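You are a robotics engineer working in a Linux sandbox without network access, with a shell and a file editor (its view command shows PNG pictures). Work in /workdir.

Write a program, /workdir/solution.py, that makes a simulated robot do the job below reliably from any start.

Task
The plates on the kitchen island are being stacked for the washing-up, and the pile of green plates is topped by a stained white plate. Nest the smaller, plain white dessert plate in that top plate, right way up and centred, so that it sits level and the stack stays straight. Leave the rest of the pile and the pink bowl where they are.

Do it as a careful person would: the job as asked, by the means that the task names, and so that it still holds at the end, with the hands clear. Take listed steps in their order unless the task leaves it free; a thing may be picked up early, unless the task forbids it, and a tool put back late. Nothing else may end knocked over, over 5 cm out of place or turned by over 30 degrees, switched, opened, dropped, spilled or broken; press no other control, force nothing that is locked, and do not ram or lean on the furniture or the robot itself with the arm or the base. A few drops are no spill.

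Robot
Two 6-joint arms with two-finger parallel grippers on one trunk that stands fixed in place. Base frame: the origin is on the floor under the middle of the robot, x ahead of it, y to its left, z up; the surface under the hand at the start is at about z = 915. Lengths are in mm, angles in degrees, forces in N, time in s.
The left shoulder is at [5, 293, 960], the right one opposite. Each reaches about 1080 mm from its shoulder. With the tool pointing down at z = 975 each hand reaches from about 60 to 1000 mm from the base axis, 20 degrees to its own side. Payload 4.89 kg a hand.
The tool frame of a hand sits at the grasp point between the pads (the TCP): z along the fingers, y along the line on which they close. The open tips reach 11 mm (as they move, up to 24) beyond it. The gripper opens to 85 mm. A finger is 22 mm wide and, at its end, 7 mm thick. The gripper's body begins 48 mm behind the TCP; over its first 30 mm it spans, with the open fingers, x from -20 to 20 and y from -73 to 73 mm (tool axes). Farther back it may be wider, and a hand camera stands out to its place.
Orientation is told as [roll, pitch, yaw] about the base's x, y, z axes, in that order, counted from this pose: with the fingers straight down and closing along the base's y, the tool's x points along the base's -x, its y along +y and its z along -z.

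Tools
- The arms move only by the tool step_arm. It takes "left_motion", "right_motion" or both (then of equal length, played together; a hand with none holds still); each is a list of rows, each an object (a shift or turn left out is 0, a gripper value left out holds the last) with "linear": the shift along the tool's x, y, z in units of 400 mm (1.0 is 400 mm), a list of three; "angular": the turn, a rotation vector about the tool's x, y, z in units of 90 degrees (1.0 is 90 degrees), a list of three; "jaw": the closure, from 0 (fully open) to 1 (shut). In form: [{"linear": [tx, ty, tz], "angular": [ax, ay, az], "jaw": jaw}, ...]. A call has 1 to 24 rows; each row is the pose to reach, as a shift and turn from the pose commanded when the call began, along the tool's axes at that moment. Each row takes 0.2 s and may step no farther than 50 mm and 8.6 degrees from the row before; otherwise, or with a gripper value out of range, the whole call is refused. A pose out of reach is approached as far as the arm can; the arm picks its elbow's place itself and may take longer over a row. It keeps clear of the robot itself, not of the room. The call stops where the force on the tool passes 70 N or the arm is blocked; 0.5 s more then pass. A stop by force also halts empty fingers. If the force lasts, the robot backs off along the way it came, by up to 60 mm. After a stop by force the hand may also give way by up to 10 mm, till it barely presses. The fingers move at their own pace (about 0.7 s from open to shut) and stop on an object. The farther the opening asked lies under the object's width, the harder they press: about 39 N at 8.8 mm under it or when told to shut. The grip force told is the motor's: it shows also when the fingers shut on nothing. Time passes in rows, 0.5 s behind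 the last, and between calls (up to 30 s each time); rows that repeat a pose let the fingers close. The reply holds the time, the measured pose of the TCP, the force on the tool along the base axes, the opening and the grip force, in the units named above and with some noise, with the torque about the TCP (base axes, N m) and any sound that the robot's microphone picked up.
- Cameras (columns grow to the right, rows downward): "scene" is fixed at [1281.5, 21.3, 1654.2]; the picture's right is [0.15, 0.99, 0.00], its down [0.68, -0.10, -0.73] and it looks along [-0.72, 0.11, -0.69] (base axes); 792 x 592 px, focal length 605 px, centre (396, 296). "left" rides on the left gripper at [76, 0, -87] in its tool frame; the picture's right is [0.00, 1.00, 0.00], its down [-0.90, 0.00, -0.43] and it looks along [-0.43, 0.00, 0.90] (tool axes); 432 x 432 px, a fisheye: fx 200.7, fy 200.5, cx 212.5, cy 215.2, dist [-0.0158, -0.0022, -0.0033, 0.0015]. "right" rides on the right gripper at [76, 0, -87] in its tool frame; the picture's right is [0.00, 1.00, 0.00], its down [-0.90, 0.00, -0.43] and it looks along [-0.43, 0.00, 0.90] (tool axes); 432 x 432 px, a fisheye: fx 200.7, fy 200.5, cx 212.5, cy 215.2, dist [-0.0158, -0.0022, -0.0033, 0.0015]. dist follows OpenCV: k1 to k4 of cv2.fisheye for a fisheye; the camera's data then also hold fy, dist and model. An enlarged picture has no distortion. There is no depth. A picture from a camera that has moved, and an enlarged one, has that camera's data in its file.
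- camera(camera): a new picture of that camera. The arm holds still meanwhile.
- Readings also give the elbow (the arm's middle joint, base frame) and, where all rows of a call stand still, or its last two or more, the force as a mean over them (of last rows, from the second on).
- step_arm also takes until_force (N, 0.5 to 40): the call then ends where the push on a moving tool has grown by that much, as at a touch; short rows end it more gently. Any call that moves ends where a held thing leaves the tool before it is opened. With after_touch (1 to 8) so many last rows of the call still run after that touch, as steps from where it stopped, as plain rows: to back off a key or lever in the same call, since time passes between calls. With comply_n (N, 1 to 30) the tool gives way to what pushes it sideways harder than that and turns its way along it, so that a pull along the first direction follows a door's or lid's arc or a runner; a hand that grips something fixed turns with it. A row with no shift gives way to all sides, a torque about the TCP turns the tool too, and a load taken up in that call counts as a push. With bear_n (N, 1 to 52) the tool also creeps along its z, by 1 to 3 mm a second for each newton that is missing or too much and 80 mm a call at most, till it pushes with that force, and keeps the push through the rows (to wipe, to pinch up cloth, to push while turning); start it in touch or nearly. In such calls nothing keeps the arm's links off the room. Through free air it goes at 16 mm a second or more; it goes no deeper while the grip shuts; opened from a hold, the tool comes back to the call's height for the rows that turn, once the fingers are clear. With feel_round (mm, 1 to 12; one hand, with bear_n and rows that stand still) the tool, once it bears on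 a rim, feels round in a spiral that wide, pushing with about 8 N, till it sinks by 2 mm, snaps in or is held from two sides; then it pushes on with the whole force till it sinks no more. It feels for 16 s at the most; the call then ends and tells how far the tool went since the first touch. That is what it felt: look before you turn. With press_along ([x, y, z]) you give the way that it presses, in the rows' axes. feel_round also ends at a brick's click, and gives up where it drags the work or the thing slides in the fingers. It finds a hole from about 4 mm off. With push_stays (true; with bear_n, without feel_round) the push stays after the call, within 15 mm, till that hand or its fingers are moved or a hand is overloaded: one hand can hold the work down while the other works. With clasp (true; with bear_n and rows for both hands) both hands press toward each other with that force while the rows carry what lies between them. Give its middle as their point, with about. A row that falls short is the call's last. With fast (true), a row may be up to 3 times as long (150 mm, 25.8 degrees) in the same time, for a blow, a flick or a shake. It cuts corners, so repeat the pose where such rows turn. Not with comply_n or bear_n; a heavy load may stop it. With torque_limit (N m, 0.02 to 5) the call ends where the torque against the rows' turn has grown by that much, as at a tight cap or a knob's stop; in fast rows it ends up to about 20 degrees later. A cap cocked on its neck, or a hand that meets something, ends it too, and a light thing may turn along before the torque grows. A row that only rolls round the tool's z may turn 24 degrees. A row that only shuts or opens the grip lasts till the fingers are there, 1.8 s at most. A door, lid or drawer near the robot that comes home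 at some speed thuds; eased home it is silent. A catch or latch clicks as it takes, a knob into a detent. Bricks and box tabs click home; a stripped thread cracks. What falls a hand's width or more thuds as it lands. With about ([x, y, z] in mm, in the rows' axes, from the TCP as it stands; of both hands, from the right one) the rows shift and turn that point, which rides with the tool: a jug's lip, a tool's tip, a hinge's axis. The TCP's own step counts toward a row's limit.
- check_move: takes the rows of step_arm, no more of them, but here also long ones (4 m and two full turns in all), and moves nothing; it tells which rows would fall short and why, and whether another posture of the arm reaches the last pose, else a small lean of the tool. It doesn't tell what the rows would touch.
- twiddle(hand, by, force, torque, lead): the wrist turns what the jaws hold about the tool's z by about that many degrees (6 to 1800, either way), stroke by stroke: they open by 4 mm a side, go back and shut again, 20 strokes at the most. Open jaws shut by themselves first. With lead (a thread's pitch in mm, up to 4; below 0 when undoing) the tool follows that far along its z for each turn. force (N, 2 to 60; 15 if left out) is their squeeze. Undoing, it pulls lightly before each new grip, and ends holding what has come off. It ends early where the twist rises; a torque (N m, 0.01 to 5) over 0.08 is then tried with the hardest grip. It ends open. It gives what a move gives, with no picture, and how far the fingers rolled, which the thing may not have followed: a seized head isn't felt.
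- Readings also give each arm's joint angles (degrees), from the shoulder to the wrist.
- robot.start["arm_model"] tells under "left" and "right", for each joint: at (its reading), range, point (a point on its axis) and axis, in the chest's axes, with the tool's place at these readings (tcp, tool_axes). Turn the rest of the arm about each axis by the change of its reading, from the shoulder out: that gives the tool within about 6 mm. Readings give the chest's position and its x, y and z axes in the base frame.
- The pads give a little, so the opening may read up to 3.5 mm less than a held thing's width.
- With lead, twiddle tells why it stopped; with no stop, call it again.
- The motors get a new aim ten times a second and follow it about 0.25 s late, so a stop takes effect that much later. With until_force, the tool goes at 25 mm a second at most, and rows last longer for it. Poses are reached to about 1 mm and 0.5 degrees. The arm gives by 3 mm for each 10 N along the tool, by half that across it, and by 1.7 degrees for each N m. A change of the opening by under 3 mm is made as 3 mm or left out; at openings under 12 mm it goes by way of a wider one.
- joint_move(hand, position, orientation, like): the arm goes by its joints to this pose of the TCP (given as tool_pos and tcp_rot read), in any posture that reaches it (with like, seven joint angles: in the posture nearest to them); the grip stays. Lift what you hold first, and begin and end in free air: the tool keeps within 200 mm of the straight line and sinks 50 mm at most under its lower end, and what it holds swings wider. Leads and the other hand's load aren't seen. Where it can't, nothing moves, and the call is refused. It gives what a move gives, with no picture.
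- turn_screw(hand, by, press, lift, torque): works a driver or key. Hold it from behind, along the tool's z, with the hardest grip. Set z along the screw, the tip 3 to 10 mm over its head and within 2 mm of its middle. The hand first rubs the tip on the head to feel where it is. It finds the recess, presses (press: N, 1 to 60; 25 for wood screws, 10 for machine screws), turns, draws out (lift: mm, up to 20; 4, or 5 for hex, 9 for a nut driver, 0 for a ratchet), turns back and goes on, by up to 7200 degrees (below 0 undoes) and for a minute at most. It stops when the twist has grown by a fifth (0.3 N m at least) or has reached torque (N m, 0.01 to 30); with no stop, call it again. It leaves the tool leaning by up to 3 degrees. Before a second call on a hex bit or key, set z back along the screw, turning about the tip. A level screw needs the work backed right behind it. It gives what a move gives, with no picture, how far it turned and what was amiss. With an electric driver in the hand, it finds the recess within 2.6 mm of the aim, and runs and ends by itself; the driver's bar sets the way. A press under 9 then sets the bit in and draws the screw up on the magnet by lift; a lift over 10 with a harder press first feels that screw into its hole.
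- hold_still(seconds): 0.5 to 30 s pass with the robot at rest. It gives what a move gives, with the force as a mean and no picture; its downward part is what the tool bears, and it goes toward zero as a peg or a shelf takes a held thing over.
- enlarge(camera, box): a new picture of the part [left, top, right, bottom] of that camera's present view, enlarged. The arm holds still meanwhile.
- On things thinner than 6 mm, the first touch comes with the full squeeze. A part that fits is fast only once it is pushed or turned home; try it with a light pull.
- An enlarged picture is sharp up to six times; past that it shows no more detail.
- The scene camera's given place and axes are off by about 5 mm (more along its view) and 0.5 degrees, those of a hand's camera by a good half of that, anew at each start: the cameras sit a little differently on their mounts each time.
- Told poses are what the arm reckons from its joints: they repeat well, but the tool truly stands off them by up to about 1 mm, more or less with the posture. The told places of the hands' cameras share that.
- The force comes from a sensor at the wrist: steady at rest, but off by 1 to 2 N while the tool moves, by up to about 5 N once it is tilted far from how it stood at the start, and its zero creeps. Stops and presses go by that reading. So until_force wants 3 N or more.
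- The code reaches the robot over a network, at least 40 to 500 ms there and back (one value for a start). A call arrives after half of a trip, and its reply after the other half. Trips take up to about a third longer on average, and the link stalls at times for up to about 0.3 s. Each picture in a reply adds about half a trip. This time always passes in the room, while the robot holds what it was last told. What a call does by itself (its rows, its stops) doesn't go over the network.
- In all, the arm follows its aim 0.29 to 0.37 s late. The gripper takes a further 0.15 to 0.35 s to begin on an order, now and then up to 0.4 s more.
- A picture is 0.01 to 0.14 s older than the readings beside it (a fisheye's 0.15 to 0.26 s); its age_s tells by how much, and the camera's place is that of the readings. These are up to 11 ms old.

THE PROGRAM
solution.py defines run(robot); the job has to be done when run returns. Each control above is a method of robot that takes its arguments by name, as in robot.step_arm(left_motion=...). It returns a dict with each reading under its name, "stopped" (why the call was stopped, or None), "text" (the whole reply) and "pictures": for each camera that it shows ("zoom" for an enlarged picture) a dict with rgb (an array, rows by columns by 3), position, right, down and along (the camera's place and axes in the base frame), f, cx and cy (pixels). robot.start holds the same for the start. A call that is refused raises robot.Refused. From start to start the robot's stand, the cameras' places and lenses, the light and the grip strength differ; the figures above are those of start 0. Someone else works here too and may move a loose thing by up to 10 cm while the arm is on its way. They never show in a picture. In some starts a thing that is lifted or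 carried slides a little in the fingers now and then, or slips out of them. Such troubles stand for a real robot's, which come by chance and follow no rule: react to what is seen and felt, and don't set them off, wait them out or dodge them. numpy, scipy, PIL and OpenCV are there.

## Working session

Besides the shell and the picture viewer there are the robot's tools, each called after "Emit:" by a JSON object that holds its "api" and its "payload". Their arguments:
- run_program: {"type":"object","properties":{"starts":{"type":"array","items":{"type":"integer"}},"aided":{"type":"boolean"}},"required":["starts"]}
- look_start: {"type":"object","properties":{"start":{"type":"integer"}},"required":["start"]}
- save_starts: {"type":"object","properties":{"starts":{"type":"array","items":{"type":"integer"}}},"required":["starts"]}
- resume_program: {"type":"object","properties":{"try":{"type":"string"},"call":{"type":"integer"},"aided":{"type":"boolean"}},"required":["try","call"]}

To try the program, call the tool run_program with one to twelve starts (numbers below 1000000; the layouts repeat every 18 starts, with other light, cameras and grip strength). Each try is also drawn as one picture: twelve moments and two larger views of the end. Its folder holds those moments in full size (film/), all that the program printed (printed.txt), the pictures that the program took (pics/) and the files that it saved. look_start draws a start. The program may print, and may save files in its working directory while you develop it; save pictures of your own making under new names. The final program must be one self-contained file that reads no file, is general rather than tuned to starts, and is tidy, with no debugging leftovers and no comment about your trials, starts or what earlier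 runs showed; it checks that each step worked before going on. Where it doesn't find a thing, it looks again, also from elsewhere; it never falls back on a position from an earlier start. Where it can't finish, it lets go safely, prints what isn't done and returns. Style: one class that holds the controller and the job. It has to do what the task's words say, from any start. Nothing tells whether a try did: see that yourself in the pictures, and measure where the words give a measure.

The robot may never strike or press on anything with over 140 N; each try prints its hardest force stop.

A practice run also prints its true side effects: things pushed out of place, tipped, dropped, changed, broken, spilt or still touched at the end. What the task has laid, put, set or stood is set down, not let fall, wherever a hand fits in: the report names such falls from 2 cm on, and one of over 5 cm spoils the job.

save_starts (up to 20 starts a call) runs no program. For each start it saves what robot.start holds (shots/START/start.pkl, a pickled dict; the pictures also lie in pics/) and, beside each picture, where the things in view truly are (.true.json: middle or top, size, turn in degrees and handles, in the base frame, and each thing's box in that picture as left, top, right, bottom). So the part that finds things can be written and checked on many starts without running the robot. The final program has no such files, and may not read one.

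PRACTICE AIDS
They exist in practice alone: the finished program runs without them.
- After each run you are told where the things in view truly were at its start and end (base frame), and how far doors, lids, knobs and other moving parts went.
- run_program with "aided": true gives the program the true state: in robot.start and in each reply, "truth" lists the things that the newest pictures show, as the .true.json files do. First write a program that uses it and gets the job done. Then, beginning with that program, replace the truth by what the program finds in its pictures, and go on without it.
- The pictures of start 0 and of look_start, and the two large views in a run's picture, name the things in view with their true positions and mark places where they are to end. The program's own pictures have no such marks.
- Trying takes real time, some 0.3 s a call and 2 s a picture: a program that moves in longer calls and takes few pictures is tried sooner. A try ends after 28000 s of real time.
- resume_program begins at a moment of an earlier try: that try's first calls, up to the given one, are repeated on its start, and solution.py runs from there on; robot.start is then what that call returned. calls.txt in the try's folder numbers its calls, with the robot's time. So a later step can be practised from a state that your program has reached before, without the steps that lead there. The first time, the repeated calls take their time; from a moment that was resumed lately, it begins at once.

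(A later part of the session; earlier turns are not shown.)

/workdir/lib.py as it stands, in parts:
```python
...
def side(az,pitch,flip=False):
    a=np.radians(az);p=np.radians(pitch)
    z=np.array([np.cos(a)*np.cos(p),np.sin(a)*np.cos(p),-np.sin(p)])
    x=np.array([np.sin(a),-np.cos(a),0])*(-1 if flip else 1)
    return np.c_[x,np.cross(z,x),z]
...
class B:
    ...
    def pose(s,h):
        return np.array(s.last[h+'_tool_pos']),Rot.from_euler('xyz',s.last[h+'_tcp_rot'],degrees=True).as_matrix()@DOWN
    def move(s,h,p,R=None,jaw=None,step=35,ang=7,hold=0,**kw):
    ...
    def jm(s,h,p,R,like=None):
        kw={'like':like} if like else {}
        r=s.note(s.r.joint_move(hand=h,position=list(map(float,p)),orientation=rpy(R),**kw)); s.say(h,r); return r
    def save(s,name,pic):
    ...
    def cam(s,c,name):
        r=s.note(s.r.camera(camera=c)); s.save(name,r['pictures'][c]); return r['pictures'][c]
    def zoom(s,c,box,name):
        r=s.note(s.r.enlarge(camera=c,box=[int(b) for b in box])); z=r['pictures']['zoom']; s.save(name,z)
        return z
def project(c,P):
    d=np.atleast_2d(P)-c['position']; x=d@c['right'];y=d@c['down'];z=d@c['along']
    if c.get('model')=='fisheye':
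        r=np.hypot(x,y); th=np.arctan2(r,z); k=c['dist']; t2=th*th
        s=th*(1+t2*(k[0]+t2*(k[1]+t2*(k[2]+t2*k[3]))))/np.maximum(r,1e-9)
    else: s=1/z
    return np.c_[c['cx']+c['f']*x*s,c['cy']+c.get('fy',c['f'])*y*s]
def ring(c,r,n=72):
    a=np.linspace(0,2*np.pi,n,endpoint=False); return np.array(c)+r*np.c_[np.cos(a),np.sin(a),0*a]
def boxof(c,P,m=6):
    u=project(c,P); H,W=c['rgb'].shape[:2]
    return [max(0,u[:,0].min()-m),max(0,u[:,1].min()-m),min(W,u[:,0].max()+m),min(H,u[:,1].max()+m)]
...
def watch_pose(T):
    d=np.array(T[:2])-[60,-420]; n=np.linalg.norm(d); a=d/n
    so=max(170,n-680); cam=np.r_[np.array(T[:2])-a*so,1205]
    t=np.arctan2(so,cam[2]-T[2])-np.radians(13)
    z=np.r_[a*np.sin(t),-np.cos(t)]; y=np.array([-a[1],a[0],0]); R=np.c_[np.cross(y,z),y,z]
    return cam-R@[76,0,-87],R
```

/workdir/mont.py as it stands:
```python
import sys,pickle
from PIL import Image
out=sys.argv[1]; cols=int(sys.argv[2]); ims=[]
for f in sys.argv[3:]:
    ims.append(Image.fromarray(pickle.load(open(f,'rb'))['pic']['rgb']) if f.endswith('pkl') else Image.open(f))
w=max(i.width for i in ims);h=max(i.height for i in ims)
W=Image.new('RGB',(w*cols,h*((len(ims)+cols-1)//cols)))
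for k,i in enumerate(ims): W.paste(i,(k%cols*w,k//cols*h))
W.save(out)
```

View /workdir/v.png

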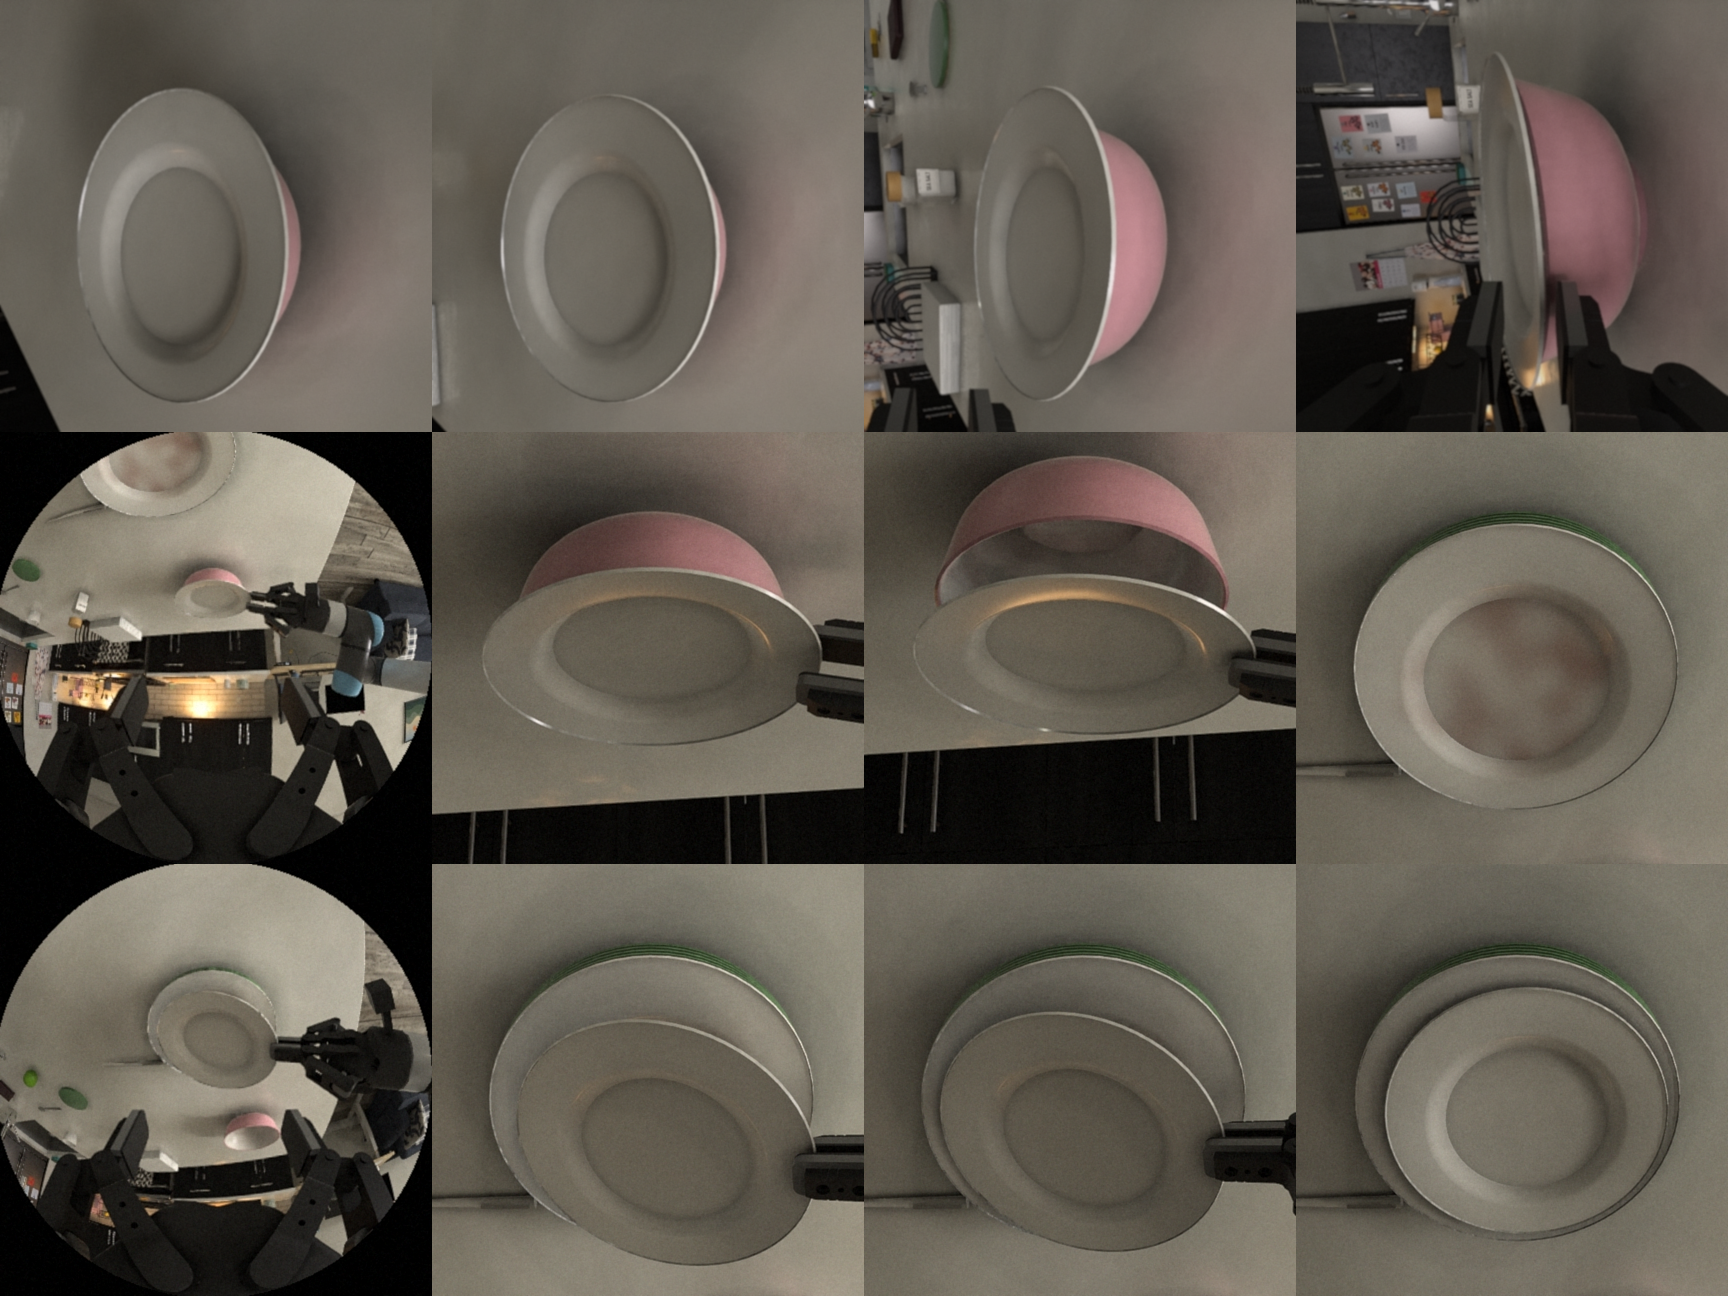

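```bash
cd /workdir; for s in 0 1 8 9 10 11 12 13; do echo $s $(sed 's/\.0\b//g; s/, /,/g' runs/008_start$s/log.txt | grep -E '^(w1|w2|s1|k1) ' | cut -d' ' -f1,7-9 | sed 's/,(\[[0-9,-]*\],0),(\[[0-9,-]*\],0)\]//'); done; cat runs/008_start11/calls.txt | sed -n 20,36p | tr '\n' ';'
```

```text
0 w1 16 0.1 [([964,169,976],2) w2 4.8 37.1 [([965,168,1008],0) s1 4.8 36.3 [([759,-79,996],6) k1 4.8 36.7 [([759,-79,956],6)
1 w1 16 0 [([892,168,976],2) w2 4.8 31.8 [([894,167,1009],0) s1 5.1 32.3 [([688,-78,976],20) k1 4.8 32.2 [([690,-82,964],11)
8 w1 15.9 0.2 [([963,168,976],2) w2 4.8 34.9 [([963,167,1008],0) s1 4.8 34.6 [([757,-77,999],6) k1 4.8 34.1 [([758,-79,956],6)
9 w1 16 0 [([893,168,976],2) w2 4.9 38.6 [([894,167,1009],0) s1 5.3 38.9 [([687,-79,980],17) k1 4.9 39.2 [([689,-81,962],10)
10 w1 15.9 0.1 [([928,133,976],2) w2 4.8 29.9 [([928,132,1009],0) s1 4.8 30.1 [([720,-111,999],6) k1 4.8 30.1 [([723,-114,957],7)
11 w1 16 0 [([928,203,976],2) w2 4.8 21 [([932,199,1006],2) s1 5.6 22.3 [([717,-39,985],17) k1 4.8 21.1 [([725,-44,962],10)
12 w1 16 0 [([893,168,976],2) w2 4.8 33.5 [([893,166,1008],1) s1 4.8 33.6 [([687,-77,997],7) k1 4.8 33.2 [([687,-80,957],6)
13 w1 16 0 [([927,132,976],2) w2 4.9 24.6 [([928,132,1009],0) s1 4.9 25.1 [([719,-111,999],7) k1 4.9 24.4 [([723,-114,956],6)
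20 22.0 s step_arm;21 23.7 s step_arm;22 23.8 s camera;23 23.9 s enlarge;24 25.9 s step_arm;25 27.6 s step_arm;26 29.9 s step_arm;27 30.0 s camera;28 30.1 s enlarge;29 32.0 s step_arm;30 32.1 s camera;31 32.2 s enlarge;32 36.8 s step_arm;33 36.9 s camera;34 37.0 s enlarge;35 37.1 s enlarge;36 39.2 s step_arm;
```

```bash
cd /workdir; cat > ex8.py <<'E'
def run(robot):
    b=B(robot); b.say=lambda h,r:None
    def T():
        b.cam('right','x'); r=b.last; p,R=b.pose('left'); t=b.truth[('snack plate',False)]
        print(r['time'],np.round(R.T@(np.array(t['centre'])-p),1),t['tilt'],r['left_contact_force'][2],np.round(R[:,0]@r['left_moment'],2),r['left_grip_width'],r['left_grip_force'])
    T()
    p,R=b.pose('left'); d=np.array([-208,-245,0.])
    for k in range(1,7):
        b.move('left',p+d*k/6,R,step=20); T()
    for k in range(5,-1,-1):
        b.move('left',p+d*k/6,R,step=20); T()
E
cat lib.py ex8.py > solution.py; sed -n 27,33p runs/008_start1/calls.txt
```

```text
27 33.7 s camera
28 34.0 s enlarge
29 36.4 s step_arm
30 36.6 s camera
31 36.8 s enlarge
32 41.6 s step_arm
33 41.8 s camera
```

Emit:
{"api": "resume_program", "payload": {"try": "runs/008_start1", "call": 31, "aided": true}}

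```text
start 1: the program ran to its end; ended at 58 s after 25 calls; force stops 0; side effects: snack plate is still touched; picture: runs/009_start1/film.png
truly, at the start (base frame, mm): snack plate middle [898.0, 163.0, 976.0], turned -135.0 degrees; lunch plate top [686.0, -78.0, 940.0], turned -135.0 degrees; lunch plate middle [686.0, -78.0, 945.0], turned -135.0 degrees; side plate middle [686.0, -78.0, 940.0], turned -135.0 degrees; side plate middle [686.0, -78.0, 935.0], turned -135.0 degrees; side plate middle [686.0, -78.0, 930.0], turned -135.0 degrees; side plate middle [686.0, -78.0, 925.0], turned -135.0 degrees; pen middle [841.0, -177.0, 919.0], turned -60.0 degrees
truly, at the end (base frame, mm): snack plate middle [886.0, 150.0, 991.0], turned -148.0 degrees; lunch plate top [686.0, -78.0, 940.0], turned -135.0 degrees; cereal bowl middle [900.0, 164.0, 946.0], turned -133.0 degrees; lunch plate middle [686.0, -78.0, 945.0], turned -135.0 degrees; side plate middle [686.0, -78.0, 940.0], turned -135.0 degrees; side plate middle [686.0, -78.0, 935.0], turned -135.0 degrees; side plate middle [686.0, -78.0, 930.0], turned -135.0 degrees; side plate middle [686.0, -78.0, 925.0], turned -135.0 degrees; pen middle [841.0, -177.0, 919.0], turned -60.0 degrees
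36.8 [  0.6 -12.8  93. ] 0 -3.0 -0.13 4.8 31.4
38.7 [  0.2 -12.8  92.5] 0 -2.8 -0.16 4.8 31.8
40.4 [  1.3 -10.5  98.6] 2 -2.6 -0.2 4.8 32.2
42.2 [  2.5  -0.4 100.9] 9 -2.6 -0.23 5.1 31.7
43.9 [  2.    0.2 101.5] 9 -2.1 -0.26 5.1 32.3
45.7 [  1.9  12.5 101.4] 18 -2.3 -0.23 5.4 32.6
47.4 [  2.2  13.2 101.7] 18 -2.3 -0.24 5.4 32.3
49.2 [  1.6  13.1 101.8] 18 -2.2 -0.21 5.4 32.6
50.9 [  2.   12.8 101.8] 18 -2.2 -0.23 5.4 32.8
52.6 [  2.   13.3 101.5] 18 -2.0 -0.27 5.4 32.8
54.4 [ 13.8   9.  104.2] 14 -0.5 -0.0 4.4 31.1
56.1 [ 17.2  -1.2 103.7] 8 -0.3 -0.06 4.1 31.1
57.9 [ 18.8   3.4 104.5] 11 -1.7 0.03 4.1 30.7
```

```bash
cd /workdir; cat > ex9.py <<'E'
def run(robot):
    b=B(robot); log=open('log.txt','w')
    getP=lambda:np.array(b.truth[('snack plate',False)]['centre'])+[0,0,8.5]
    getS=lambda:np.array(b.truth[('lunch plate',True)]['top'])+[0,0,16]
    def T(tag,cam='left',zoom=None,full=True):
        if full: c=b.cam(cam,tag); b.pic=c
        r=b.last; p,R=b.pose('left'); t=b.truth[('snack plate',False)]
        if zoom: b.zoom(cam,boxof(b.pic,ring(getP(),95) if zoom=='P' else ring(getS(),108),4),tag+'z')
        print(tag,r['time'],r['left_tool_pos'],np.round(R.T@(np.array(t['centre'])-p),1).tolist(),r['left_contact_force'][2],r['left_grip_width'],r['left_grip_force'],[(b.truth[(n,False)]['centre'],b.truth[(n,False)]['tilt']) for n in ('snack plate','cereal bowl','lunch plate') if (n,False) in b.truth],file=log,flush=True)
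    def say(h,r):
        if r['stopped']: print('STOP',r['time'],r['stopped'],file=log)
    b.say=say
    def view(az,pitch,back,up):
        R=side(az,pitch); h=np.array([np.cos(np.radians(az)),np.sin(np.radians(az)),0])
        return getP()-h*(85+back)+[0,0,up]-R[:,0]*35,R
    az=-45; h=np.array([np.cos(np.radians(az)),np.sin(np.radians(az)),0]); R=side(az,14); z=R[:,2]
    b.jm('left',*view(-5,28,50,110),like=[0,35,0,80,10,-80,-95]); b.move('left',*view(-5,28,50,110),hold=1)
    T('v1',zoom='P')
    b.move('left',*view(-62,22,50,100),hold=2); T('v2',zoom='P')
    def at(E,pitch,depth,**k):
        R=side(az,pitch); return b.move('left',E-R[:,2]*(23.5-depth),R,**k)
    up=np.array([0,0,1.])
    for k in range(4):
        b.move('left',*view(az,15,35,70),jaw=0.78,hold=2); T('v3',zoom='P')
        P=getP(); E=P-h*85
        at(E+up,14,-15); at(E+up,14,9,step=8,hold=2); T('a2',zoom='P')
        if np.linalg.norm(getP()-P)<=2: break
        at(E+up*60,14,-60)
    b.move('right',*watch_pose(getP()),hold=2); T('w0','right','P')
    at(E+up,14,9,jaw=1,hold=4)
    at(E+up*22-h*5,22,9,step=4); T('u1','right')
    at(E+up*23-h*26,24,9,step=4); T('u2','right')
    E2=E+up*19.5-h*26
    at(E2,24,9,step=2); T('u3','right')
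    at(E2,24,9,jaw=0.78,hold=4); T('w1','right','P')
    at(E2,24,22,step=4,hold=1); T('u4','right')
    at(E2,24,22,jaw=1,hold=4); T('u5','right')
    at(E2+up*12,14,22,step=3,ang=2,hold=2); T('w2','right','P')
    off=getP()-b.pose('left')[0]
    b.move('right',*watch_pose(getS()),hold=2); T('s0','right','S')
    S=getS(); p=S-off; p[2]=b.pose('left')[0][2]
    R2=side(az,21)
    b.move('left',p,R2,step=20,hold=2); T('s1','right','P'); T('s1s','right','S',False)
    for k in range(2):
        S=getS(); c=np.array(b.truth[('snack plate',False)]['centre'])
        goal=S+h*2+[0,0,12 if k==0 else -0.5]
        b.move('left',b.pose('left')[0]+goal-c,R2,step=5,hold=3); T('k%d'%k,'right','S')
    p=b.pose('left')[0]
    b.move('left',p+[0,0,3],R2,jaw=0.84,hold=4); T('m','right')
    b.move('left',p+[0,0,6]-h*35,R2,step=2.5,hold=1)
    b.move('left',p+[0,0,90]-h*80,R2); T('p','right','S')
E
cat lib.py ex9.py > solution.py
```

```text
(no output)
```

Emit:
{"api": "run_program", "payload": {"starts": [2,1,11,14,15], "aided": true}}

```text
start 2: the program ran to its end; ended at 62 s after 53 calls; force stops 0; side effects: none; picture: runs/010_start2/film.png
truly, at the start (base frame, mm): snack plate middle [933.0, 127.0, 976.0], turned -135.0 degrees; lunch plate top [721.0, -113.0, 940.0], turned -135.0 degrees; lunch plate middle [721.0, -113.0, 945.0], turned -135.0 degrees; side plate middle [721.0, -113.0, 940.0], turned -135.0 degrees; side plate middle [721.0, -113.0, 935.0], turned -135.0 degrees; side plate middle [721.0, -113.0, 930.0], turned -135.0 degrees; side plate middle [721.0, -113.0, 925.0], turned -135.0 degrees
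truly, at the end (base frame, mm): snack plate middle [721.0, -113.0, 950.0], turned -135.0 degrees; lunch plate top [721.0, -113.0, 940.0], turned -135.0 degrees; lunch plate middle [721.0, -113.0, 945.0], turned -135.0 degrees; side plate middle [721.0, -113.0, 940.0], turned -135.0 degrees; side plate middle [721.0, -113.0, 935.0], turned -135.0 degrees; side plate middle [721.0, -113.0, 930.0], turned -135.0 degrees; side plate middle [721.0, -113.0, 925.0], turned -135.0 degrees; pen middle [877.0, -212.0, 919.0], turned -60.0 degrees; cereal bowl middle [933.0, 127.0, 946.0], turned -135.0 degrees

start 1: the program ran to its end; ended at 60 s after 53 calls; force stops 0; side effects: none; picture: runs/010_start1/film.png
truly, at the start (base frame, mm): snack plate middle [898.0, 163.0, 976.0], turned -135.0 degrees; lunch plate top [686.0, -78.0, 940.0], turned -135.0 degrees; lunch plate middle [686.0, -78.0, 945.0], turned -135.0 degrees; side plate middle [686.0, -78.0, 940.0], turned -135.0 degrees; side plate middle [686.0, -78.0, 935.0], turned -135.0 degrees; side plate middle [686.0, -78.0, 930.0], turned -135.0 degrees; side plate middle [686.0, -78.0, 925.0], turned -135.0 degrees; pen middle [841.0, -177.0, 919.0], turned -60.0 degrees
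truly, at the end (base frame, mm): snack plate middle [685.0, -78.0, 950.0], turned -135.0 degrees; lunch plate top [686.0, -78.0, 940.0], turned -135.0 degrees; lunch plate middle [686.0, -78.0, 945.0], turned -135.0 degrees; side plate middle [686.0, -78.0, 940.0], turned -135.0 degrees; side plate middle [686.0, -78.0, 935.0], turned -135.0 degrees; side plate middle [686.0, -78.0, 930.0], turned -135.0 degrees; side plate middle [686.0, -78.0, 925.0], turned -135.0 degrees; pen middle [841.0, -177.0, 919.0], turned -60.0 degrees; cereal bowl middle [898.0, 163.0, 946.0], turned -135.0 degrees

start 11: the program ran to its end; ended at 52 s after 53 calls; force stops 0; side effects: none; picture: runs/010_start11/film.png
truly, at the start (base frame, mm): snack plate middle [933.0, 198.0, 976.0], turned -135.0 degrees; lunch plate top [721.0, -42.0, 940.0], turned -135.0 degrees
truly, at the end (base frame, mm): snack plate middle [719.0, -41.0, 950.0], turned -135.0 degrees; lunch plate top [721.0, -42.0, 940.0], turned -135.0 degrees; lunch plate middle [721.0, -42.0, 945.0], turned -135.0 degrees; side plate middle [721.0, -42.0, 940.0], turned -135.0 degrees; side plate middle [721.0, -42.0, 935.0], turned -135.0 degrees; side plate middle [721.0, -42.0, 930.0], turned -135.0 degrees; side plate middle [721.0, -42.0, 925.0], turned -135.0 degrees; pen middle [877.0, -141.0, 919.0], turned -60.0 degrees; cereal bowl middle [933.0, 198.0, 946.0], turned -135.0 degrees

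start 14: the program ran to its end; ended at 67 s after 53 calls; force stops 0; side effects: none; picture: runs/010_start14/film.png
truly, at the start (base frame, mm): snack plate middle [933.0, 198.0, 976.0], turned -135.0 degrees; lunch plate top [721.0, -42.0, 940.0], turned -135.0 degrees; lunch plate middle [721.0, -42.0, 945.0], turned -135.0 degrees; side plate middle [721.0, -42.0, 940.0], turned -135.0 degrees; side plate middle [721.0, -42.0, 935.0], turned -135.0 degrees; side plate middle [721.0, -42.0, 930.0], turned -135.0 degrees; side plate middle [721.0, -42.0, 925.0], turned -135.0 degrees
truly, at the end (base frame, mm): snack plate middle [720.0, -41.0, 950.0], turned -135.0 degrees; lunch plate top [721.0, -42.0, 940.0], turned -135.0 degrees; lunch plate middle [721.0, -42.0, 945.0], turned -135.0 degrees; side plate middle [721.0, -42.0, 940.0], turned -135.0 degrees; side plate middle [721.0, -42.0, 935.0], turned -135.0 degrees; side plate middle [721.0, -42.0, 930.0], turned -135.0 degrees; side plate middle [721.0, -42.0, 925.0], turned -135.0 degrees; pen middle [877.0, -141.0, 919.0], turned -60.0 degrees; cereal bowl middle [933.0, 198.0, 946.0], turned -135.0 degrees

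start 15: the program ran to its end; ended at 55 s after 53 calls; force stops 0; side effects: none; picture: runs/010_start15/film.png
truly, at the start (base frame, mm): snack plate middle [933.0, 127.0, 976.0], turned -135.0 degrees; lunch plate top [721.0, -113.0, 940.0], turned -135.0 degrees; lunch plate middle [721.0, -113.0, 945.0], turned -135.0 degrees; side plate middle [721.0, -113.0, 940.0], turned -135.0 degrees; side plate middle [721.0, -113.0, 935.0], turned -135.0 degrees; side plate middle [721.0, -113.0, 930.0], turned -135.0 degrees; side plate middle [721.0, -113.0, 925.0], turned -135.0 degrees
truly, at the end (base frame, mm): snack plate middle [721.0, -113.0, 950.0], turned -134.0 degrees; lunch plate top [721.0, -113.0, 940.0], turned -135.0 degrees; lunch plate middle [721.0, -113.0, 945.0], turned -135.0 degrees; side plate middle [721.0, -113.0, 940.0], turned -135.0 degrees; side plate middle [721.0, -113.0, 935.0], turned -135.0 degrees; side plate middle [721.0, -113.0, 930.0], turned -135.0 degrees; side plate middle [721.0, -113.0, 925.0], turned -135.0 degrees; pen middle [877.0, -212.0, 919.0], turned -60.0 degrees; cereal bowl middle [933.0, 127.0, 946.0], turned -135.0 degrees
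```

```bash
cd /workdir; for s in 2 11; do sed 's/\.0\b//g; s/, /,/g; s/,(\[[0-9,-]*\],0),(\[[0-9,-]*\],0)\]//' runs/010_start$s/log.txt | tail -n +5 | cut -d' ' -f1,4-; done; for s in 1 14 15; do echo $s $(sed 's/\.0\b//g; s/, /,/g; s/,(\[[0-9,-]*\],0),(\[[0-9,-]*\],0)\]//' runs/010_start$s/log.txt | grep -E '^(u3|w1|u5|w2|s1) ' | cut -d' ' -f1,4,7-); done;  cd runs/010_start2; python3 ../../mont.py ../../v.png 4 v2z.pkl w1z.pkl w2z.pkl k1z.pkl
```

```text
w0 [0.4,-11.8,98.9] -0.5 18.7 0 [([933,127,976],0)
u1 [-0.4,-10.2,99.1] -1.8 4.8 19.3 [([928,133,985],9)
u2 [-0.1,-9.3,99.2] -1.7 4.8 18.6 [([912,148,982],12)
u3 [0.2,-13.6,99] 2 4.3 18.4 [([913,147,983],9)
w1 [0,-14.5,100.1] -0.4 18.7 0.1 [([914,146,981],12)
u4 [-0.2,-12.7,87.1] -0.5 18.7 0 [([914,146,981],12)
u5 [0.7,-13.8,86.1] 1 4.3 18.8 [([913,147,983],8)
w2 [0.3,-13.9,86.1] -3.2 4.8 18.7 [([914,145,1008],1)
s0 [0.6,-14.1,86.6] -2.8 4.8 19 [([914,144,1008],1)
s1 [0.1,-14.1,89.9] -3 4.8 18.8 [([723,-114,997],6)
s1s [0.1,-14.1,89.9] -3 4.8 18.8 [([723,-114,997],6)
k0 [0.3,-13.7,90.2] -2.3 4.8 19.8 [([722,-114,967],6)
k1 [0.5,-13.8,89.8] -2.2 4.8 18.9 [([722,-114,956],6)
m [-0.2,-10.1,91] -1.2 13.9 0.2 [([722,-114,955],6)
p [-0.3,47.7,198] -0.4 13.9 0.1 [([721,-113,950],0)
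w0 [0.2,-11.7,99.4] 2.8 19.3 0 [([933,198,976],0)
u1 [-0.1,-11.6,99.4] 1.1 4.8 20.6 [([928,203,986],9)
u2 [0.2,-9.7,99.9] 1.7 4.8 21.1 [([913,218,982],13)
u3 [-0.5,-12.8,99.3] 4.7 4.8 21.2 [([913,219,982],10),([933,199,947],1),([721,-42,945],0)]
w1 [-0.9,-13.4,100.3] 3.3 18.8 0.1 [([914,217,981],12)
u4 [0.2,-13.2,87.6] 3.4 18.8 0 [([914,217,981],12)
u5 [-0,-15.3,86.5] 2.9 4.5 21 [([914,217,982],9)
w2 [0.7,-16,87.2] 0.4 4.5 21.1 [([915,215,1010],1)
s0 [0.6,-15.1,87.4] 0.7 4.5 20.9 [([915,215,1010],1)
s1 [0.2,-15,87.5] 0.7 4.8 21 [([720,-40,998],6)
s1s [0.2,-15,87.5] 0.7 4.8 21 [([720,-40,998],6)
k0 [0,-15,87.4] 0.9 4.8 21.4 [([723,-43,968],6)
k1 [0.6,-15.7,87] 0.7 4.8 20.5 [([721,-44,956],6)
m [0.8,-10.2,87.7] 2.1 14 0.3 [([721,-43,955],6)
p [-0.3,45.9,192.4] 2.8 14 0 [([719,-41,950],0)
1 u3 [-0.1,-14.5,99.4] 31.7 [([879,183,984],8) w1 [-0.8,-15.9,99.3] 0 [([879,183,982],12) u5 [-0.4,-13.9,86.1] 31.6 [([878,183,983],8),([898,163,947],1),([686,-78,945],0)] w2 [-0.9,-14.1,86.7] 31.4 [([881,181,1008],1) s1 [-0.2,-14,88.4] 31.9 [([686,-78,997],5)
14 u3 [0.1,-12.3,98.5] 37.3 [([912,219,983],9),([933,198,947],1),([721,-42,945],0)] w1 [0.2,-14.8,102.8] 0.1 [([916,215,980],10) u5 [-0.3,-14.3,90] 37.5 [([916,216,981],9),([933,199,947],1),([721,-42,945],0)] w2 [0.7,-13.4,89.5] 37.8 [([918,212,1007],2) s1 [-0.1,-13.5,89.3] 37.3 [([720,-40,995],6)
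15 u3 [-0.3,-12.6,99.1] 32.3 [([914,148,983],9) w1 [-1.7,-14.9,100.3] 0.1 [([915,147,981],11) u5 [-3.4,-14.1,86.2] 32.4 [([916,149,982],8),([933,128,947],1),([721,-113,945],0)] w2 [-3,-14.7,86] 33 [([917,147,1010],2) s1 [-3.3,-15.1,86.7] 32.5 [([721,-113,1000],6)
```

View /workdir/v.png

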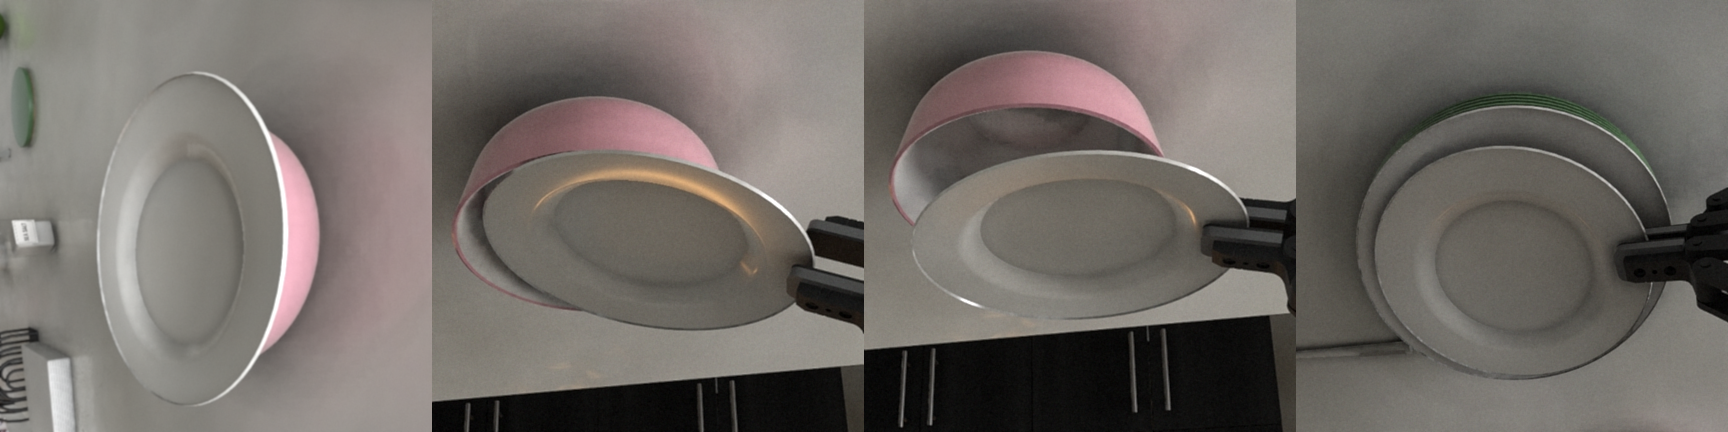

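```bash
cd /workdir; cat > an3.py <<'E'
import pickle,numpy as np,cv2
from lib import *
def L(n): return pickle.load(open('runs/'+n+'.pkl','rb'))
def strip(d,kind):
    c=d['pic']
    if kind=='P': C=np.array(d['truth'][('snack plate',False)]['centre'])+[0,0,9.5];R=84.5
    else: C=np.array(d['truth'][('lunch plate',True)]['top'])+[0,0,15.5];R=97.5
    u=project(c,ring(C,R,800)); t=np.roll(u,-1,0)-np.roll(u,1,0); t/=np.linalg.norm(t,axis=1)[:,None]; n=np.c_[t[:,1],-t[:,0]]
    if ((u-u.mean(0))*n).sum()<0:n=-n
    s=np.arange(-16,16,1/3)
    m=(u[None]+s[:,None,None]*n[None]).astype(np.float32)
    im=cv2.remap(c['rgb'],m[...,0],m[...,1],cv2.INTER_CUBIC).astype(float)
    im=np.clip((im-np.median(im))*2.2+128,0,255).astype(np.uint8); im[48,::10]=[255,0,0]; im[-2:]=0
    return im
cols=[]
for s in (0,11):
    cols.append(np.vstack([strip(L(f'008_start{s}/'+n),k) for n,k in (('v1z','P'),('v3z','P'),('w0z','P'),('s0z','S'),('pz','P'),('pz','S'))]))
cv2.imwrite('v.png',np.hstack(cols)[...,::-1])
E
python3 an3.py
```

```text
(no output)
```

View /workdir/v.png

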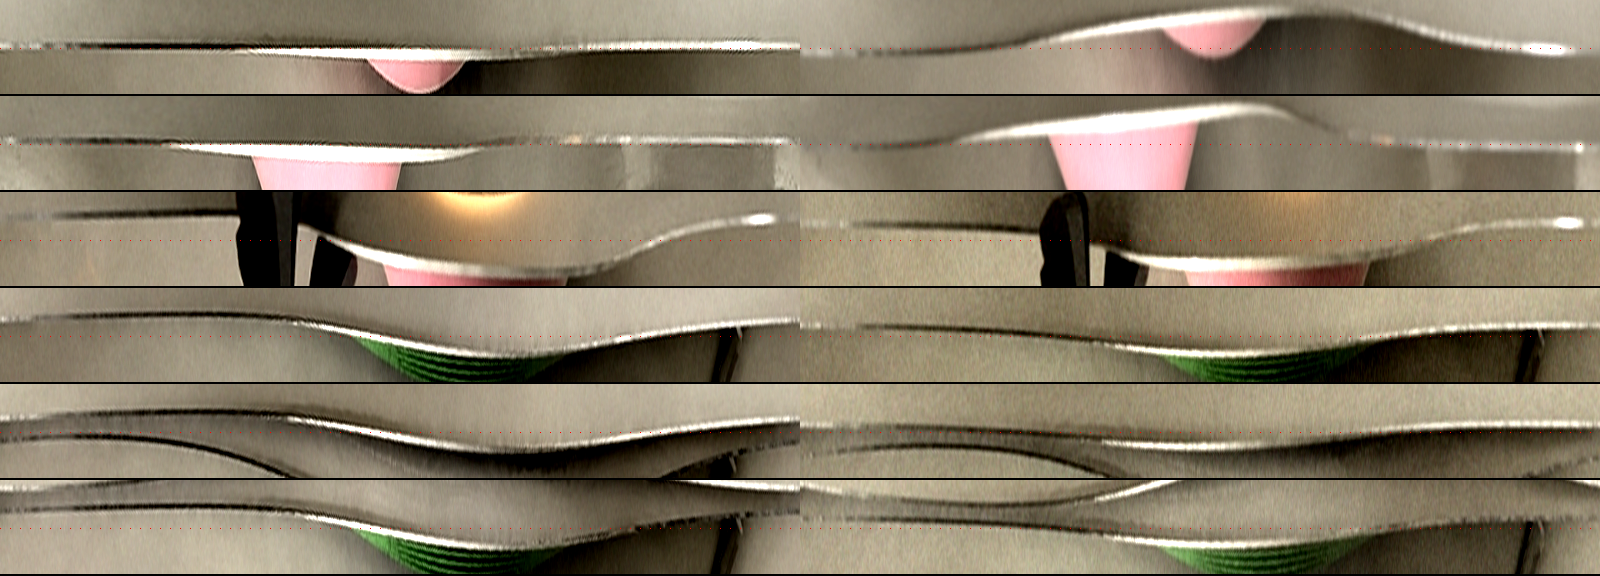

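```bash
cd /workdir; cat > vis.py <<'E'
from types import SimpleNamespace
import cv2
import numpy as np
from scipy import fft, ndimage
from scipy.optimize import least_squares
from scipy.spatial.transform import Rotation

UP = np.array([0.0, 0.0, 1.0])
COUNTER_Z = 915.0
PLATE_R, PILE_R = 84.0, 97.0
SAMPLES = 144

def unit(v):
    return v / np.linalg.norm(v, axis=-1, keepdims=True)

def circle(centre, radius, normal=UP):
    return SimpleNamespace(centre=np.array(centre, float), radius=radius, normal=unit(np.array(normal, float)))

def shifted(rim, d):
    return circle(rim.centre + d[:3], rim.radius, rim.normal + [d[3] / rim.radius, d[4] / rim.radius, 0])

def outline(rim, count=SAMPLES, scale=1.0):
    a = np.linspace(0, 2 * np.pi, count, endpoint=False)[:, None]
    e1 = unit(np.cross([0.0, 1.0, 0.0], rim.normal))
    return rim.centre + scale * rim.radius * (np.cos(a) * e1 + np.sin(a) * np.cross(rim.normal, e1))

def tilt(rim):
    return np.degrees(np.arccos(min(1.0, rim.normal[2])))

def view(pic):
    v = SimpleNamespace(rgb=pic['rgb'], grey=pic['rgb'].astype(np.float32).mean(2), position=np.array(pic['position'], float),
        axes=np.column_stack([pic['right'], pic['down'], pic['along']]), focal=np.array([pic['f'], pic.get('fy', pic['f'])]),
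        middle=np.array([pic['cx'], pic['cy']]), dist=pic['dist'] if pic.get('model') == 'fisheye' else None)
    return v

def project(v, points, mount=None):
    d = (points - v.position) @ v.axes
    if mount is not None:
        d = (d - mount[:3]) @ Rotation.from_rotvec(np.radians(mount[3:])).as_matrix()
    if v.dist is None:
        scale = 1 / np.maximum(d[..., 2], 1e-3)
    else:
        r = np.maximum(np.hypot(d[..., 0], d[..., 1]), 1e-9)
        theta = np.arctan2(r, d[..., 2])
        scale = theta * np.polyval([*v.dist[::-1], 1], np.minimum(theta, 1.2) ** 2) / r
    return v.middle + v.focal * d[..., :2] * scale[..., None]

def inside(v, uv, margin=2):
    ok = ((uv > margin) & (uv < np.array(v.grey.shape[::-1]) - 1 - margin)).all(-1)
    if v.dist is not None:
        ok &= np.linalg.norm(uv - np.array(v.grey.shape) / 2, axis=-1) < len(v.grey) / 2 - 8 - margin
    return ok

def sample(image, uv):
    uv = (np.clip(uv, -1e4, 1e4) - 0.5).astype(np.float32)
    return cv2.remap(image, uv[..., 0], uv[..., 1], cv2.INTER_LINEAR, borderMode=cv2.BORDER_REPLICATE)

def edges(v, rim, reach):
    """Edges near the outline that have an even surface on their inner side."""
    fine = project(v, outline(rim, SAMPLES * 5))
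    along = unit(np.roll(fine, -1, 0) - np.roll(fine, 1, 0))
    across = along[:, ::-1] * [1, -1]
    across *= np.sign(np.sum((fine - fine.mean(0)) * across))
    steps = np.arange(-reach - 8, reach + 5, 0.5)
    strip = sample(v.grey, fine[:, None] + steps[:, None] * across[:, None])
    strip = ndimage.uniform_filter1d(strip, 5, axis=0, mode='wrap')[::5]
    slope = 2 * np.abs(ndimage.gaussian_filter1d(strip, 1.4, axis=1, order=1))
    noise = max(0.7, 4.0 * np.median(slope[:, :16]))
    peak = (slope > noise) & (slope >= np.roll(slope, 1, 1)) & (slope > np.roll(slope, -1, 1))
    tops = np.where(peak, slope, 0)
    before = np.max([np.roll(tops, k, 1) for k in range(1, 13)], axis=0)
    after = np.max([np.roll(tops, -k, 1) for k in range(1, 8)], axis=0)
    peak &= (before < 0.35 * slope) & (slope >= 0.35 * after) & (np.abs(steps) <= reach)
    at, across = fine[::5], across[::5]
    peak &= inside(v, at[:, None] + steps[:, None] * across[:, None])
    i, j = np.nonzero(peak)
    a, b, c = slope[i, j - 1], slope[i, j], slope[i, j + 1]
    offset = steps[j] + 0.25 * (a - c) / (a - 2 * b + c)
    return at, across, i, offset

def fit(v, guess, slack, lean=0.3, rng=np.random.default_rng(0)):
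    """slack: mm; lean: degrees"""
    limit = np.array([slack] * 3 + [np.radians(lean) * guess.radius] * 2)
    rim = guess
    total = np.zeros(5)
    for stage in range(4):
        base = project(v, outline(rim))
        motion = np.stack([project(v, outline(shifted(rim, d))) - base for d in np.eye(5)], -1)
        px = np.median(np.linalg.norm(motion[:, :, :3], axis=(1, 2))) / np.sqrt(2)
        reach = np.ceil([px * np.hypot(limit[0], limit[3]) + 2, px * limit[0] / 3 + 4, 3, 3][stage])
        at, across, i, offset = edges(v, rim, reach)
        if len(i) < 20:
            return None
        J = np.einsum('nk,nkp->np', across, motion)[i]
        prior = np.diag(1 / limit ** 2)
        tol = [1.5 + 0.04 * reach, 1.2, 0.9, 0.9][stage]
        d = np.zeros(5)
        if stage < 2:
            pick = rng.integers(len(i), size=(1500, 5))
            A, b = J[pick], offset[pick]
            trials = np.linalg.solve(A.transpose(0, 2, 1) @ A + prior, (np.einsum('tnp,tn->tp', A, b) - prior @ total)[..., None])[..., 0]
            trials = np.vstack([trials[(np.abs(trials + total) < 1.2 * limit).all(1)], d])
            d = trials[np.argmax(np.maximum(0, 1 - ((trials @ J.T - offset) / tol) ** 2).sum(1))]
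        for _ in range(8):
            w = np.maximum(0, 1 - ((J @ d - offset) / (1.5 * tol)) ** 2) ** 2
            d = np.linalg.solve(J.T @ (J * w[:, None]) + 4 * prior, J.T @ (w * offset) - 4 * prior @ total)
        rim = shifted(rim, d); total += d
    good = np.abs(J @ d - offset) < tol
    rim.support = good.sum() / SAMPLES
    rim.seen = inside(v, at).mean()
    rim.rms = np.sqrt(np.mean((J @ d - offset)[good] ** 2)) if good.any() else 9
    rim.view, rim.index, rim.across = v, i[good], across[i[good]]
    rim.pixels = at[i[good]] + offset[good, None] * rim.across
    return rim

def search(v, z, radii, count=6, normal=UP):
    cell = 2.0
    xs, ys = np.arange(300, 1300, cell), np.arange(-550, 650, cell)
    grid = np.stack([*np.meshgrid(xs, ys), np.full((len(ys), len(xs)), z)], -1)
    uv = project(v, grid)
    flat = sample(ndimage.gaussian_filter(v.grey, 0.5), uv)
    gx, gy = (ndimage.gaussian_filter(flat, 0.7, order=o) for o in ((0, 1), (1, 0)))
    valid = inside(v, uv, 4)
    if not valid.any():
        return []
    g2 = ndimage.gaussian_filter((gx + 1j * gy) ** 2, 0.8)
    field = valid * g2 / (np.abs(g2) + max(1.0, 4 * np.median(np.abs(g2[valid]))))
    spectrum = fft.fft2(field.astype(np.complex64))
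    offset = cell * (fft.fftfreq(len(xs), 1 / len(xs)) + 1j * fft.fftfreq(len(ys), 1 / len(ys))[:, None])
    distance, turn = np.abs(offset), np.exp(-2j * np.angle(offset)).astype(np.complex64)
    scores = []
    for r in radii:
        ring = np.maximum(0, 1 - np.abs(distance - r) / (1.2 * cell)).astype(np.float32)
        scores.append(fft.ifft2(spectrum * fft.fft2(ring * turn / ring.sum())).real)
    scores = np.array(scores)
    best, which = scores.max(0), scores.argmax(0)
    found = []
    for _ in range(count):
        j, i = np.unravel_index(best.argmax(), best.shape)
        if best[j, i] < 0.15:
            break
        found.append((grid[j, i], radii[which[j, i]], best[j, i]))
        best[max(0, j - 6):j + 7, max(0, i - 6):i + 7] = 0
    return found

def colours(v, rim):
    def band(scales, drop):
        low = circle(rim.centre - drop * rim.normal, rim.radius, rim.normal)
        uv = np.stack([project(v, outline(low, 72, s)) for s in scales])
        rgb = sample(ndimage.gaussian_filter(v.rgb.astype(np.float32), (1, 1, 0)), uv)[inside(v, uv)] + 1
        return (rgb[:, 0] - rgb[:, 1]) / rgb.mean(1)
    floor, flange = band(np.linspace(0.05, 0.42, 8), 16), band([0.8, 0.86, 0.92], 3)
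    if len(floor) < 20: return np.nan
    return np.percentile(floor, 80) - np.median(flange)

def find(v, radius, low, high):
    z = (low + high) / 2; cz = v.position[2]
    radii = np.arange(radius * (cz - z) / (cz - low), radius * (cz - z) / (cz - high) + 2, 2.0)
    out = []
    for c, r, s in search(v, z, radii):
        rim = fit(v, circle(v.position + (c - v.position) * radius / r, radius), 15)
        if rim is not None:
            rim.hough = s; rim.stain = colours(v, rim); out.append(rim)
    return out
E
cat > t1.py <<'E'
import pickle,json,time,sys
from vis import *
np.set_printoptions(precision=1,suppress=True)
for s in range(18):
    st=pickle.load(open(f'shots/{s}/start.pkl','rb')); v=view(st['pictures']['scene'])
    th=json.load(open(f'shots/{s}/pics/000_scene.true.json'))['things']
    P=np.array([t for t in th if t['name']=='snack plate'][0]['centre'])+[0,0,10]
    S=np.array([t for t in th if t['name']=='lunch plate' and 'top' in t][0]['top'])+[0,0,16]
    t=time.time(); line=f'{s} '
    for R,lo,hi,T in ((PLATE_R,925,1010,P),(PILE_R,930,990,S)):
        c=sorted(find(v,R,lo,hi),key=lambda r:-r.support)
        line+=' | '+' ; '.join(f'{r.centre-T} sup {r.support:.2f}/{r.seen:.2f} h{r.hough:.2f} st{r.stain:.3f}' for r in c[:1])
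        line+=' next '+' '.join(f'{r.support:.2f}' for r in c if np.linalg.norm(r.centre-c[0].centre)>6)
    print(line,round(time.time()-t,1))
E
python3 t1.py
```

```text
0  | [-139.7 -227.1   62.3] sup 0.98/1.00 h0.68 st0.079 next 0.86 0.33 0.31 0.30 | [3.4 0.9 0.1] sup 0.99/1.00 h0.93 st0.079 next 0.35 0.17 0.15 0.13 0.8
1  | [-0.5  6.5 -9.4] sup 0.82/1.00 h0.93 st0.005 next 0.35 0.31 0.26 0.20 0.15 | [ 0.4 10.5 -6.2] sup 0.93/1.00 h0.87 st0.072 next 0.22 0.7
2  | [-10.    3.8  -7.9] sup 0.92/1.00 h0.91 st0.004 next 0.92 0.91 0.31 0.28 0.26 | [-10.1  -0.6  -4.7] sup 0.92/1.00 h0.93 st0.074 next 0.33 0.29 0.28 0.7
3  | [-0.7 -3.8  3.5] sup 0.88/1.00 h0.93 st0.005 next 0.35 0.35 0.33 0.33 0.29 | [182.3 206.1 -76.4] sup 0.91/1.00 h0.68 st0.006 next 0.85 0.83 0.82 0.81 0.15 0.7
4  | [ 10.1  -2.8 -10.7] sup 0.92/1.00 h0.91 st0.003 next 0.91 0.91 0.32 0.31 0.30 | [248.1 350.7 -66. ] sup 0.95/1.00 h0.58 st0.003 next 0.91 0.91 0.33 0.32 0.15 0.8
5  | [ -0.3 -10.7   0.5] sup 0.85/1.00 h0.94 st0.004 next 0.85 0.28 0.26 0.23 | [-1.  -7.2  4.7] sup 0.88/1.00 h0.91 st0.074 next 0.85 0.85 0.64 0.59 0.15 0.8
6  | [-2.5  3.7 -6.2] sup 0.83/1.00 h0.91 st0.009 next 0.41 0.40 0.38 0.36 0.33 | [-1.3  4.2 -3.2] sup 0.92/1.00 h0.92 st0.067 next 0.58 0.49 0.35 0.17 0.7
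7  | [-177.4 -284.1   60.1] sup 0.97/1.00 h0.87 st0.076 next 0.91 0.31 0.28 0.28 0.26 | [-0.3 -3.1 -6.3] sup 0.97/1.00 h0.95 st0.078 next 0.28 0.28 0.27 0.11 0.7
8  | [ 4.7 -0.9 -0.9] sup 1.00/1.00 h0.94 st0.004 next 0.96 0.32 0.31 0.30 0.27 | [172.6 303.7 -65.9] sup 1.00/1.00 h0.76 st0.005 next 0.96 0.96 0.96 0.28 0.15 0.7
9  | [-193.5 -284.9   62.8] sup 0.99/1.00 h0.79 st0.072 next 0.91 0.28 0.28 0.28 0.26 | [-7.7  0.9 -1.4] sup 0.99/1.00 h0.95 st0.074 next 0.36 0.31 0.28 0.17 0.7
10  | [ -0.5  10.  -11. ] sup 0.88/1.00 h0.91 st0.004 next 0.54 0.42 0.35 0.27 0.16 | [ -1.9  10.9 -10.9] sup 0.90/1.00 h0.92 st0.077 next 0.84 0.40 0.20 0.11 0.7
11  | [-134.4 -208.5   40.4] sup 0.96/1.00 h0.91 st0.070 next 0.81 0.34 0.34 0.34 0.33 | [-9.  -1.  -4.4] sup 0.94/1.00 h0.93 st0.071 next 0.83 0.81 0.12 0.7
12  | [-0.9  1.7 -8.1] sup 0.93/1.00 h0.91 st0.002 next 0.31 0.28 0.28 0.25 0.22 | [-2.3  2.8 -7.1] sup 0.99/1.00 h0.95 st0.073 next 0.26 0.26 0.19 0.14 0.7
13  | [ 1.1  2.1 -0.3] sup 0.81/1.00 h0.95 st0.005 next 0.78 0.33 0.33 0.33 0.12 | [1.4 2.5 1.6] sup 0.85/1.00 h0.90 st0.075 next 0.84 0.51 0.38 0.14 0.14 0.7
14  | [-205.8 -127.4   40.3] sup 0.85/1.00 h0.90 st0.077 next 0.82 0.36 0.35 0.35 0.23 | [-6.6  7.5 -1. ] sup 0.88/1.00 h0.78 st0.079 next 0.85 0.85 0.62 0.24 0.19 0.8
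15  | [-121.7 -218.6   33.6] sup 0.83/1.00 h0.68 st0.068 next 0.34 0.33 0.32 0.31 | [  5.2  -6.1 -13.5] sup 0.85/1.00 h0.69 st0.069 next 0.30 0.23 0.8
16  | [ 6.8 -0.2  4.8] sup 0.88/1.00 h0.79 st0.005 next 0.85 0.36 0.34 0.14 | [229.9 158.  -57.1] sup 0.88/1.00 h0.91 st0.005 next 0.87 0.86 0.58 0.29 0.12 0.7
17  | [-157.7 -163.4   45.1] sup 0.87/1.00 h0.84 st0.079 next 0.86 0.82 0.40 0.38 0.19 | [-7.  -1.8 -6.7] sup 0.92/1.00 h0.65 st0.079 next 0.87 0.46 0.29 0.17 0.8
```

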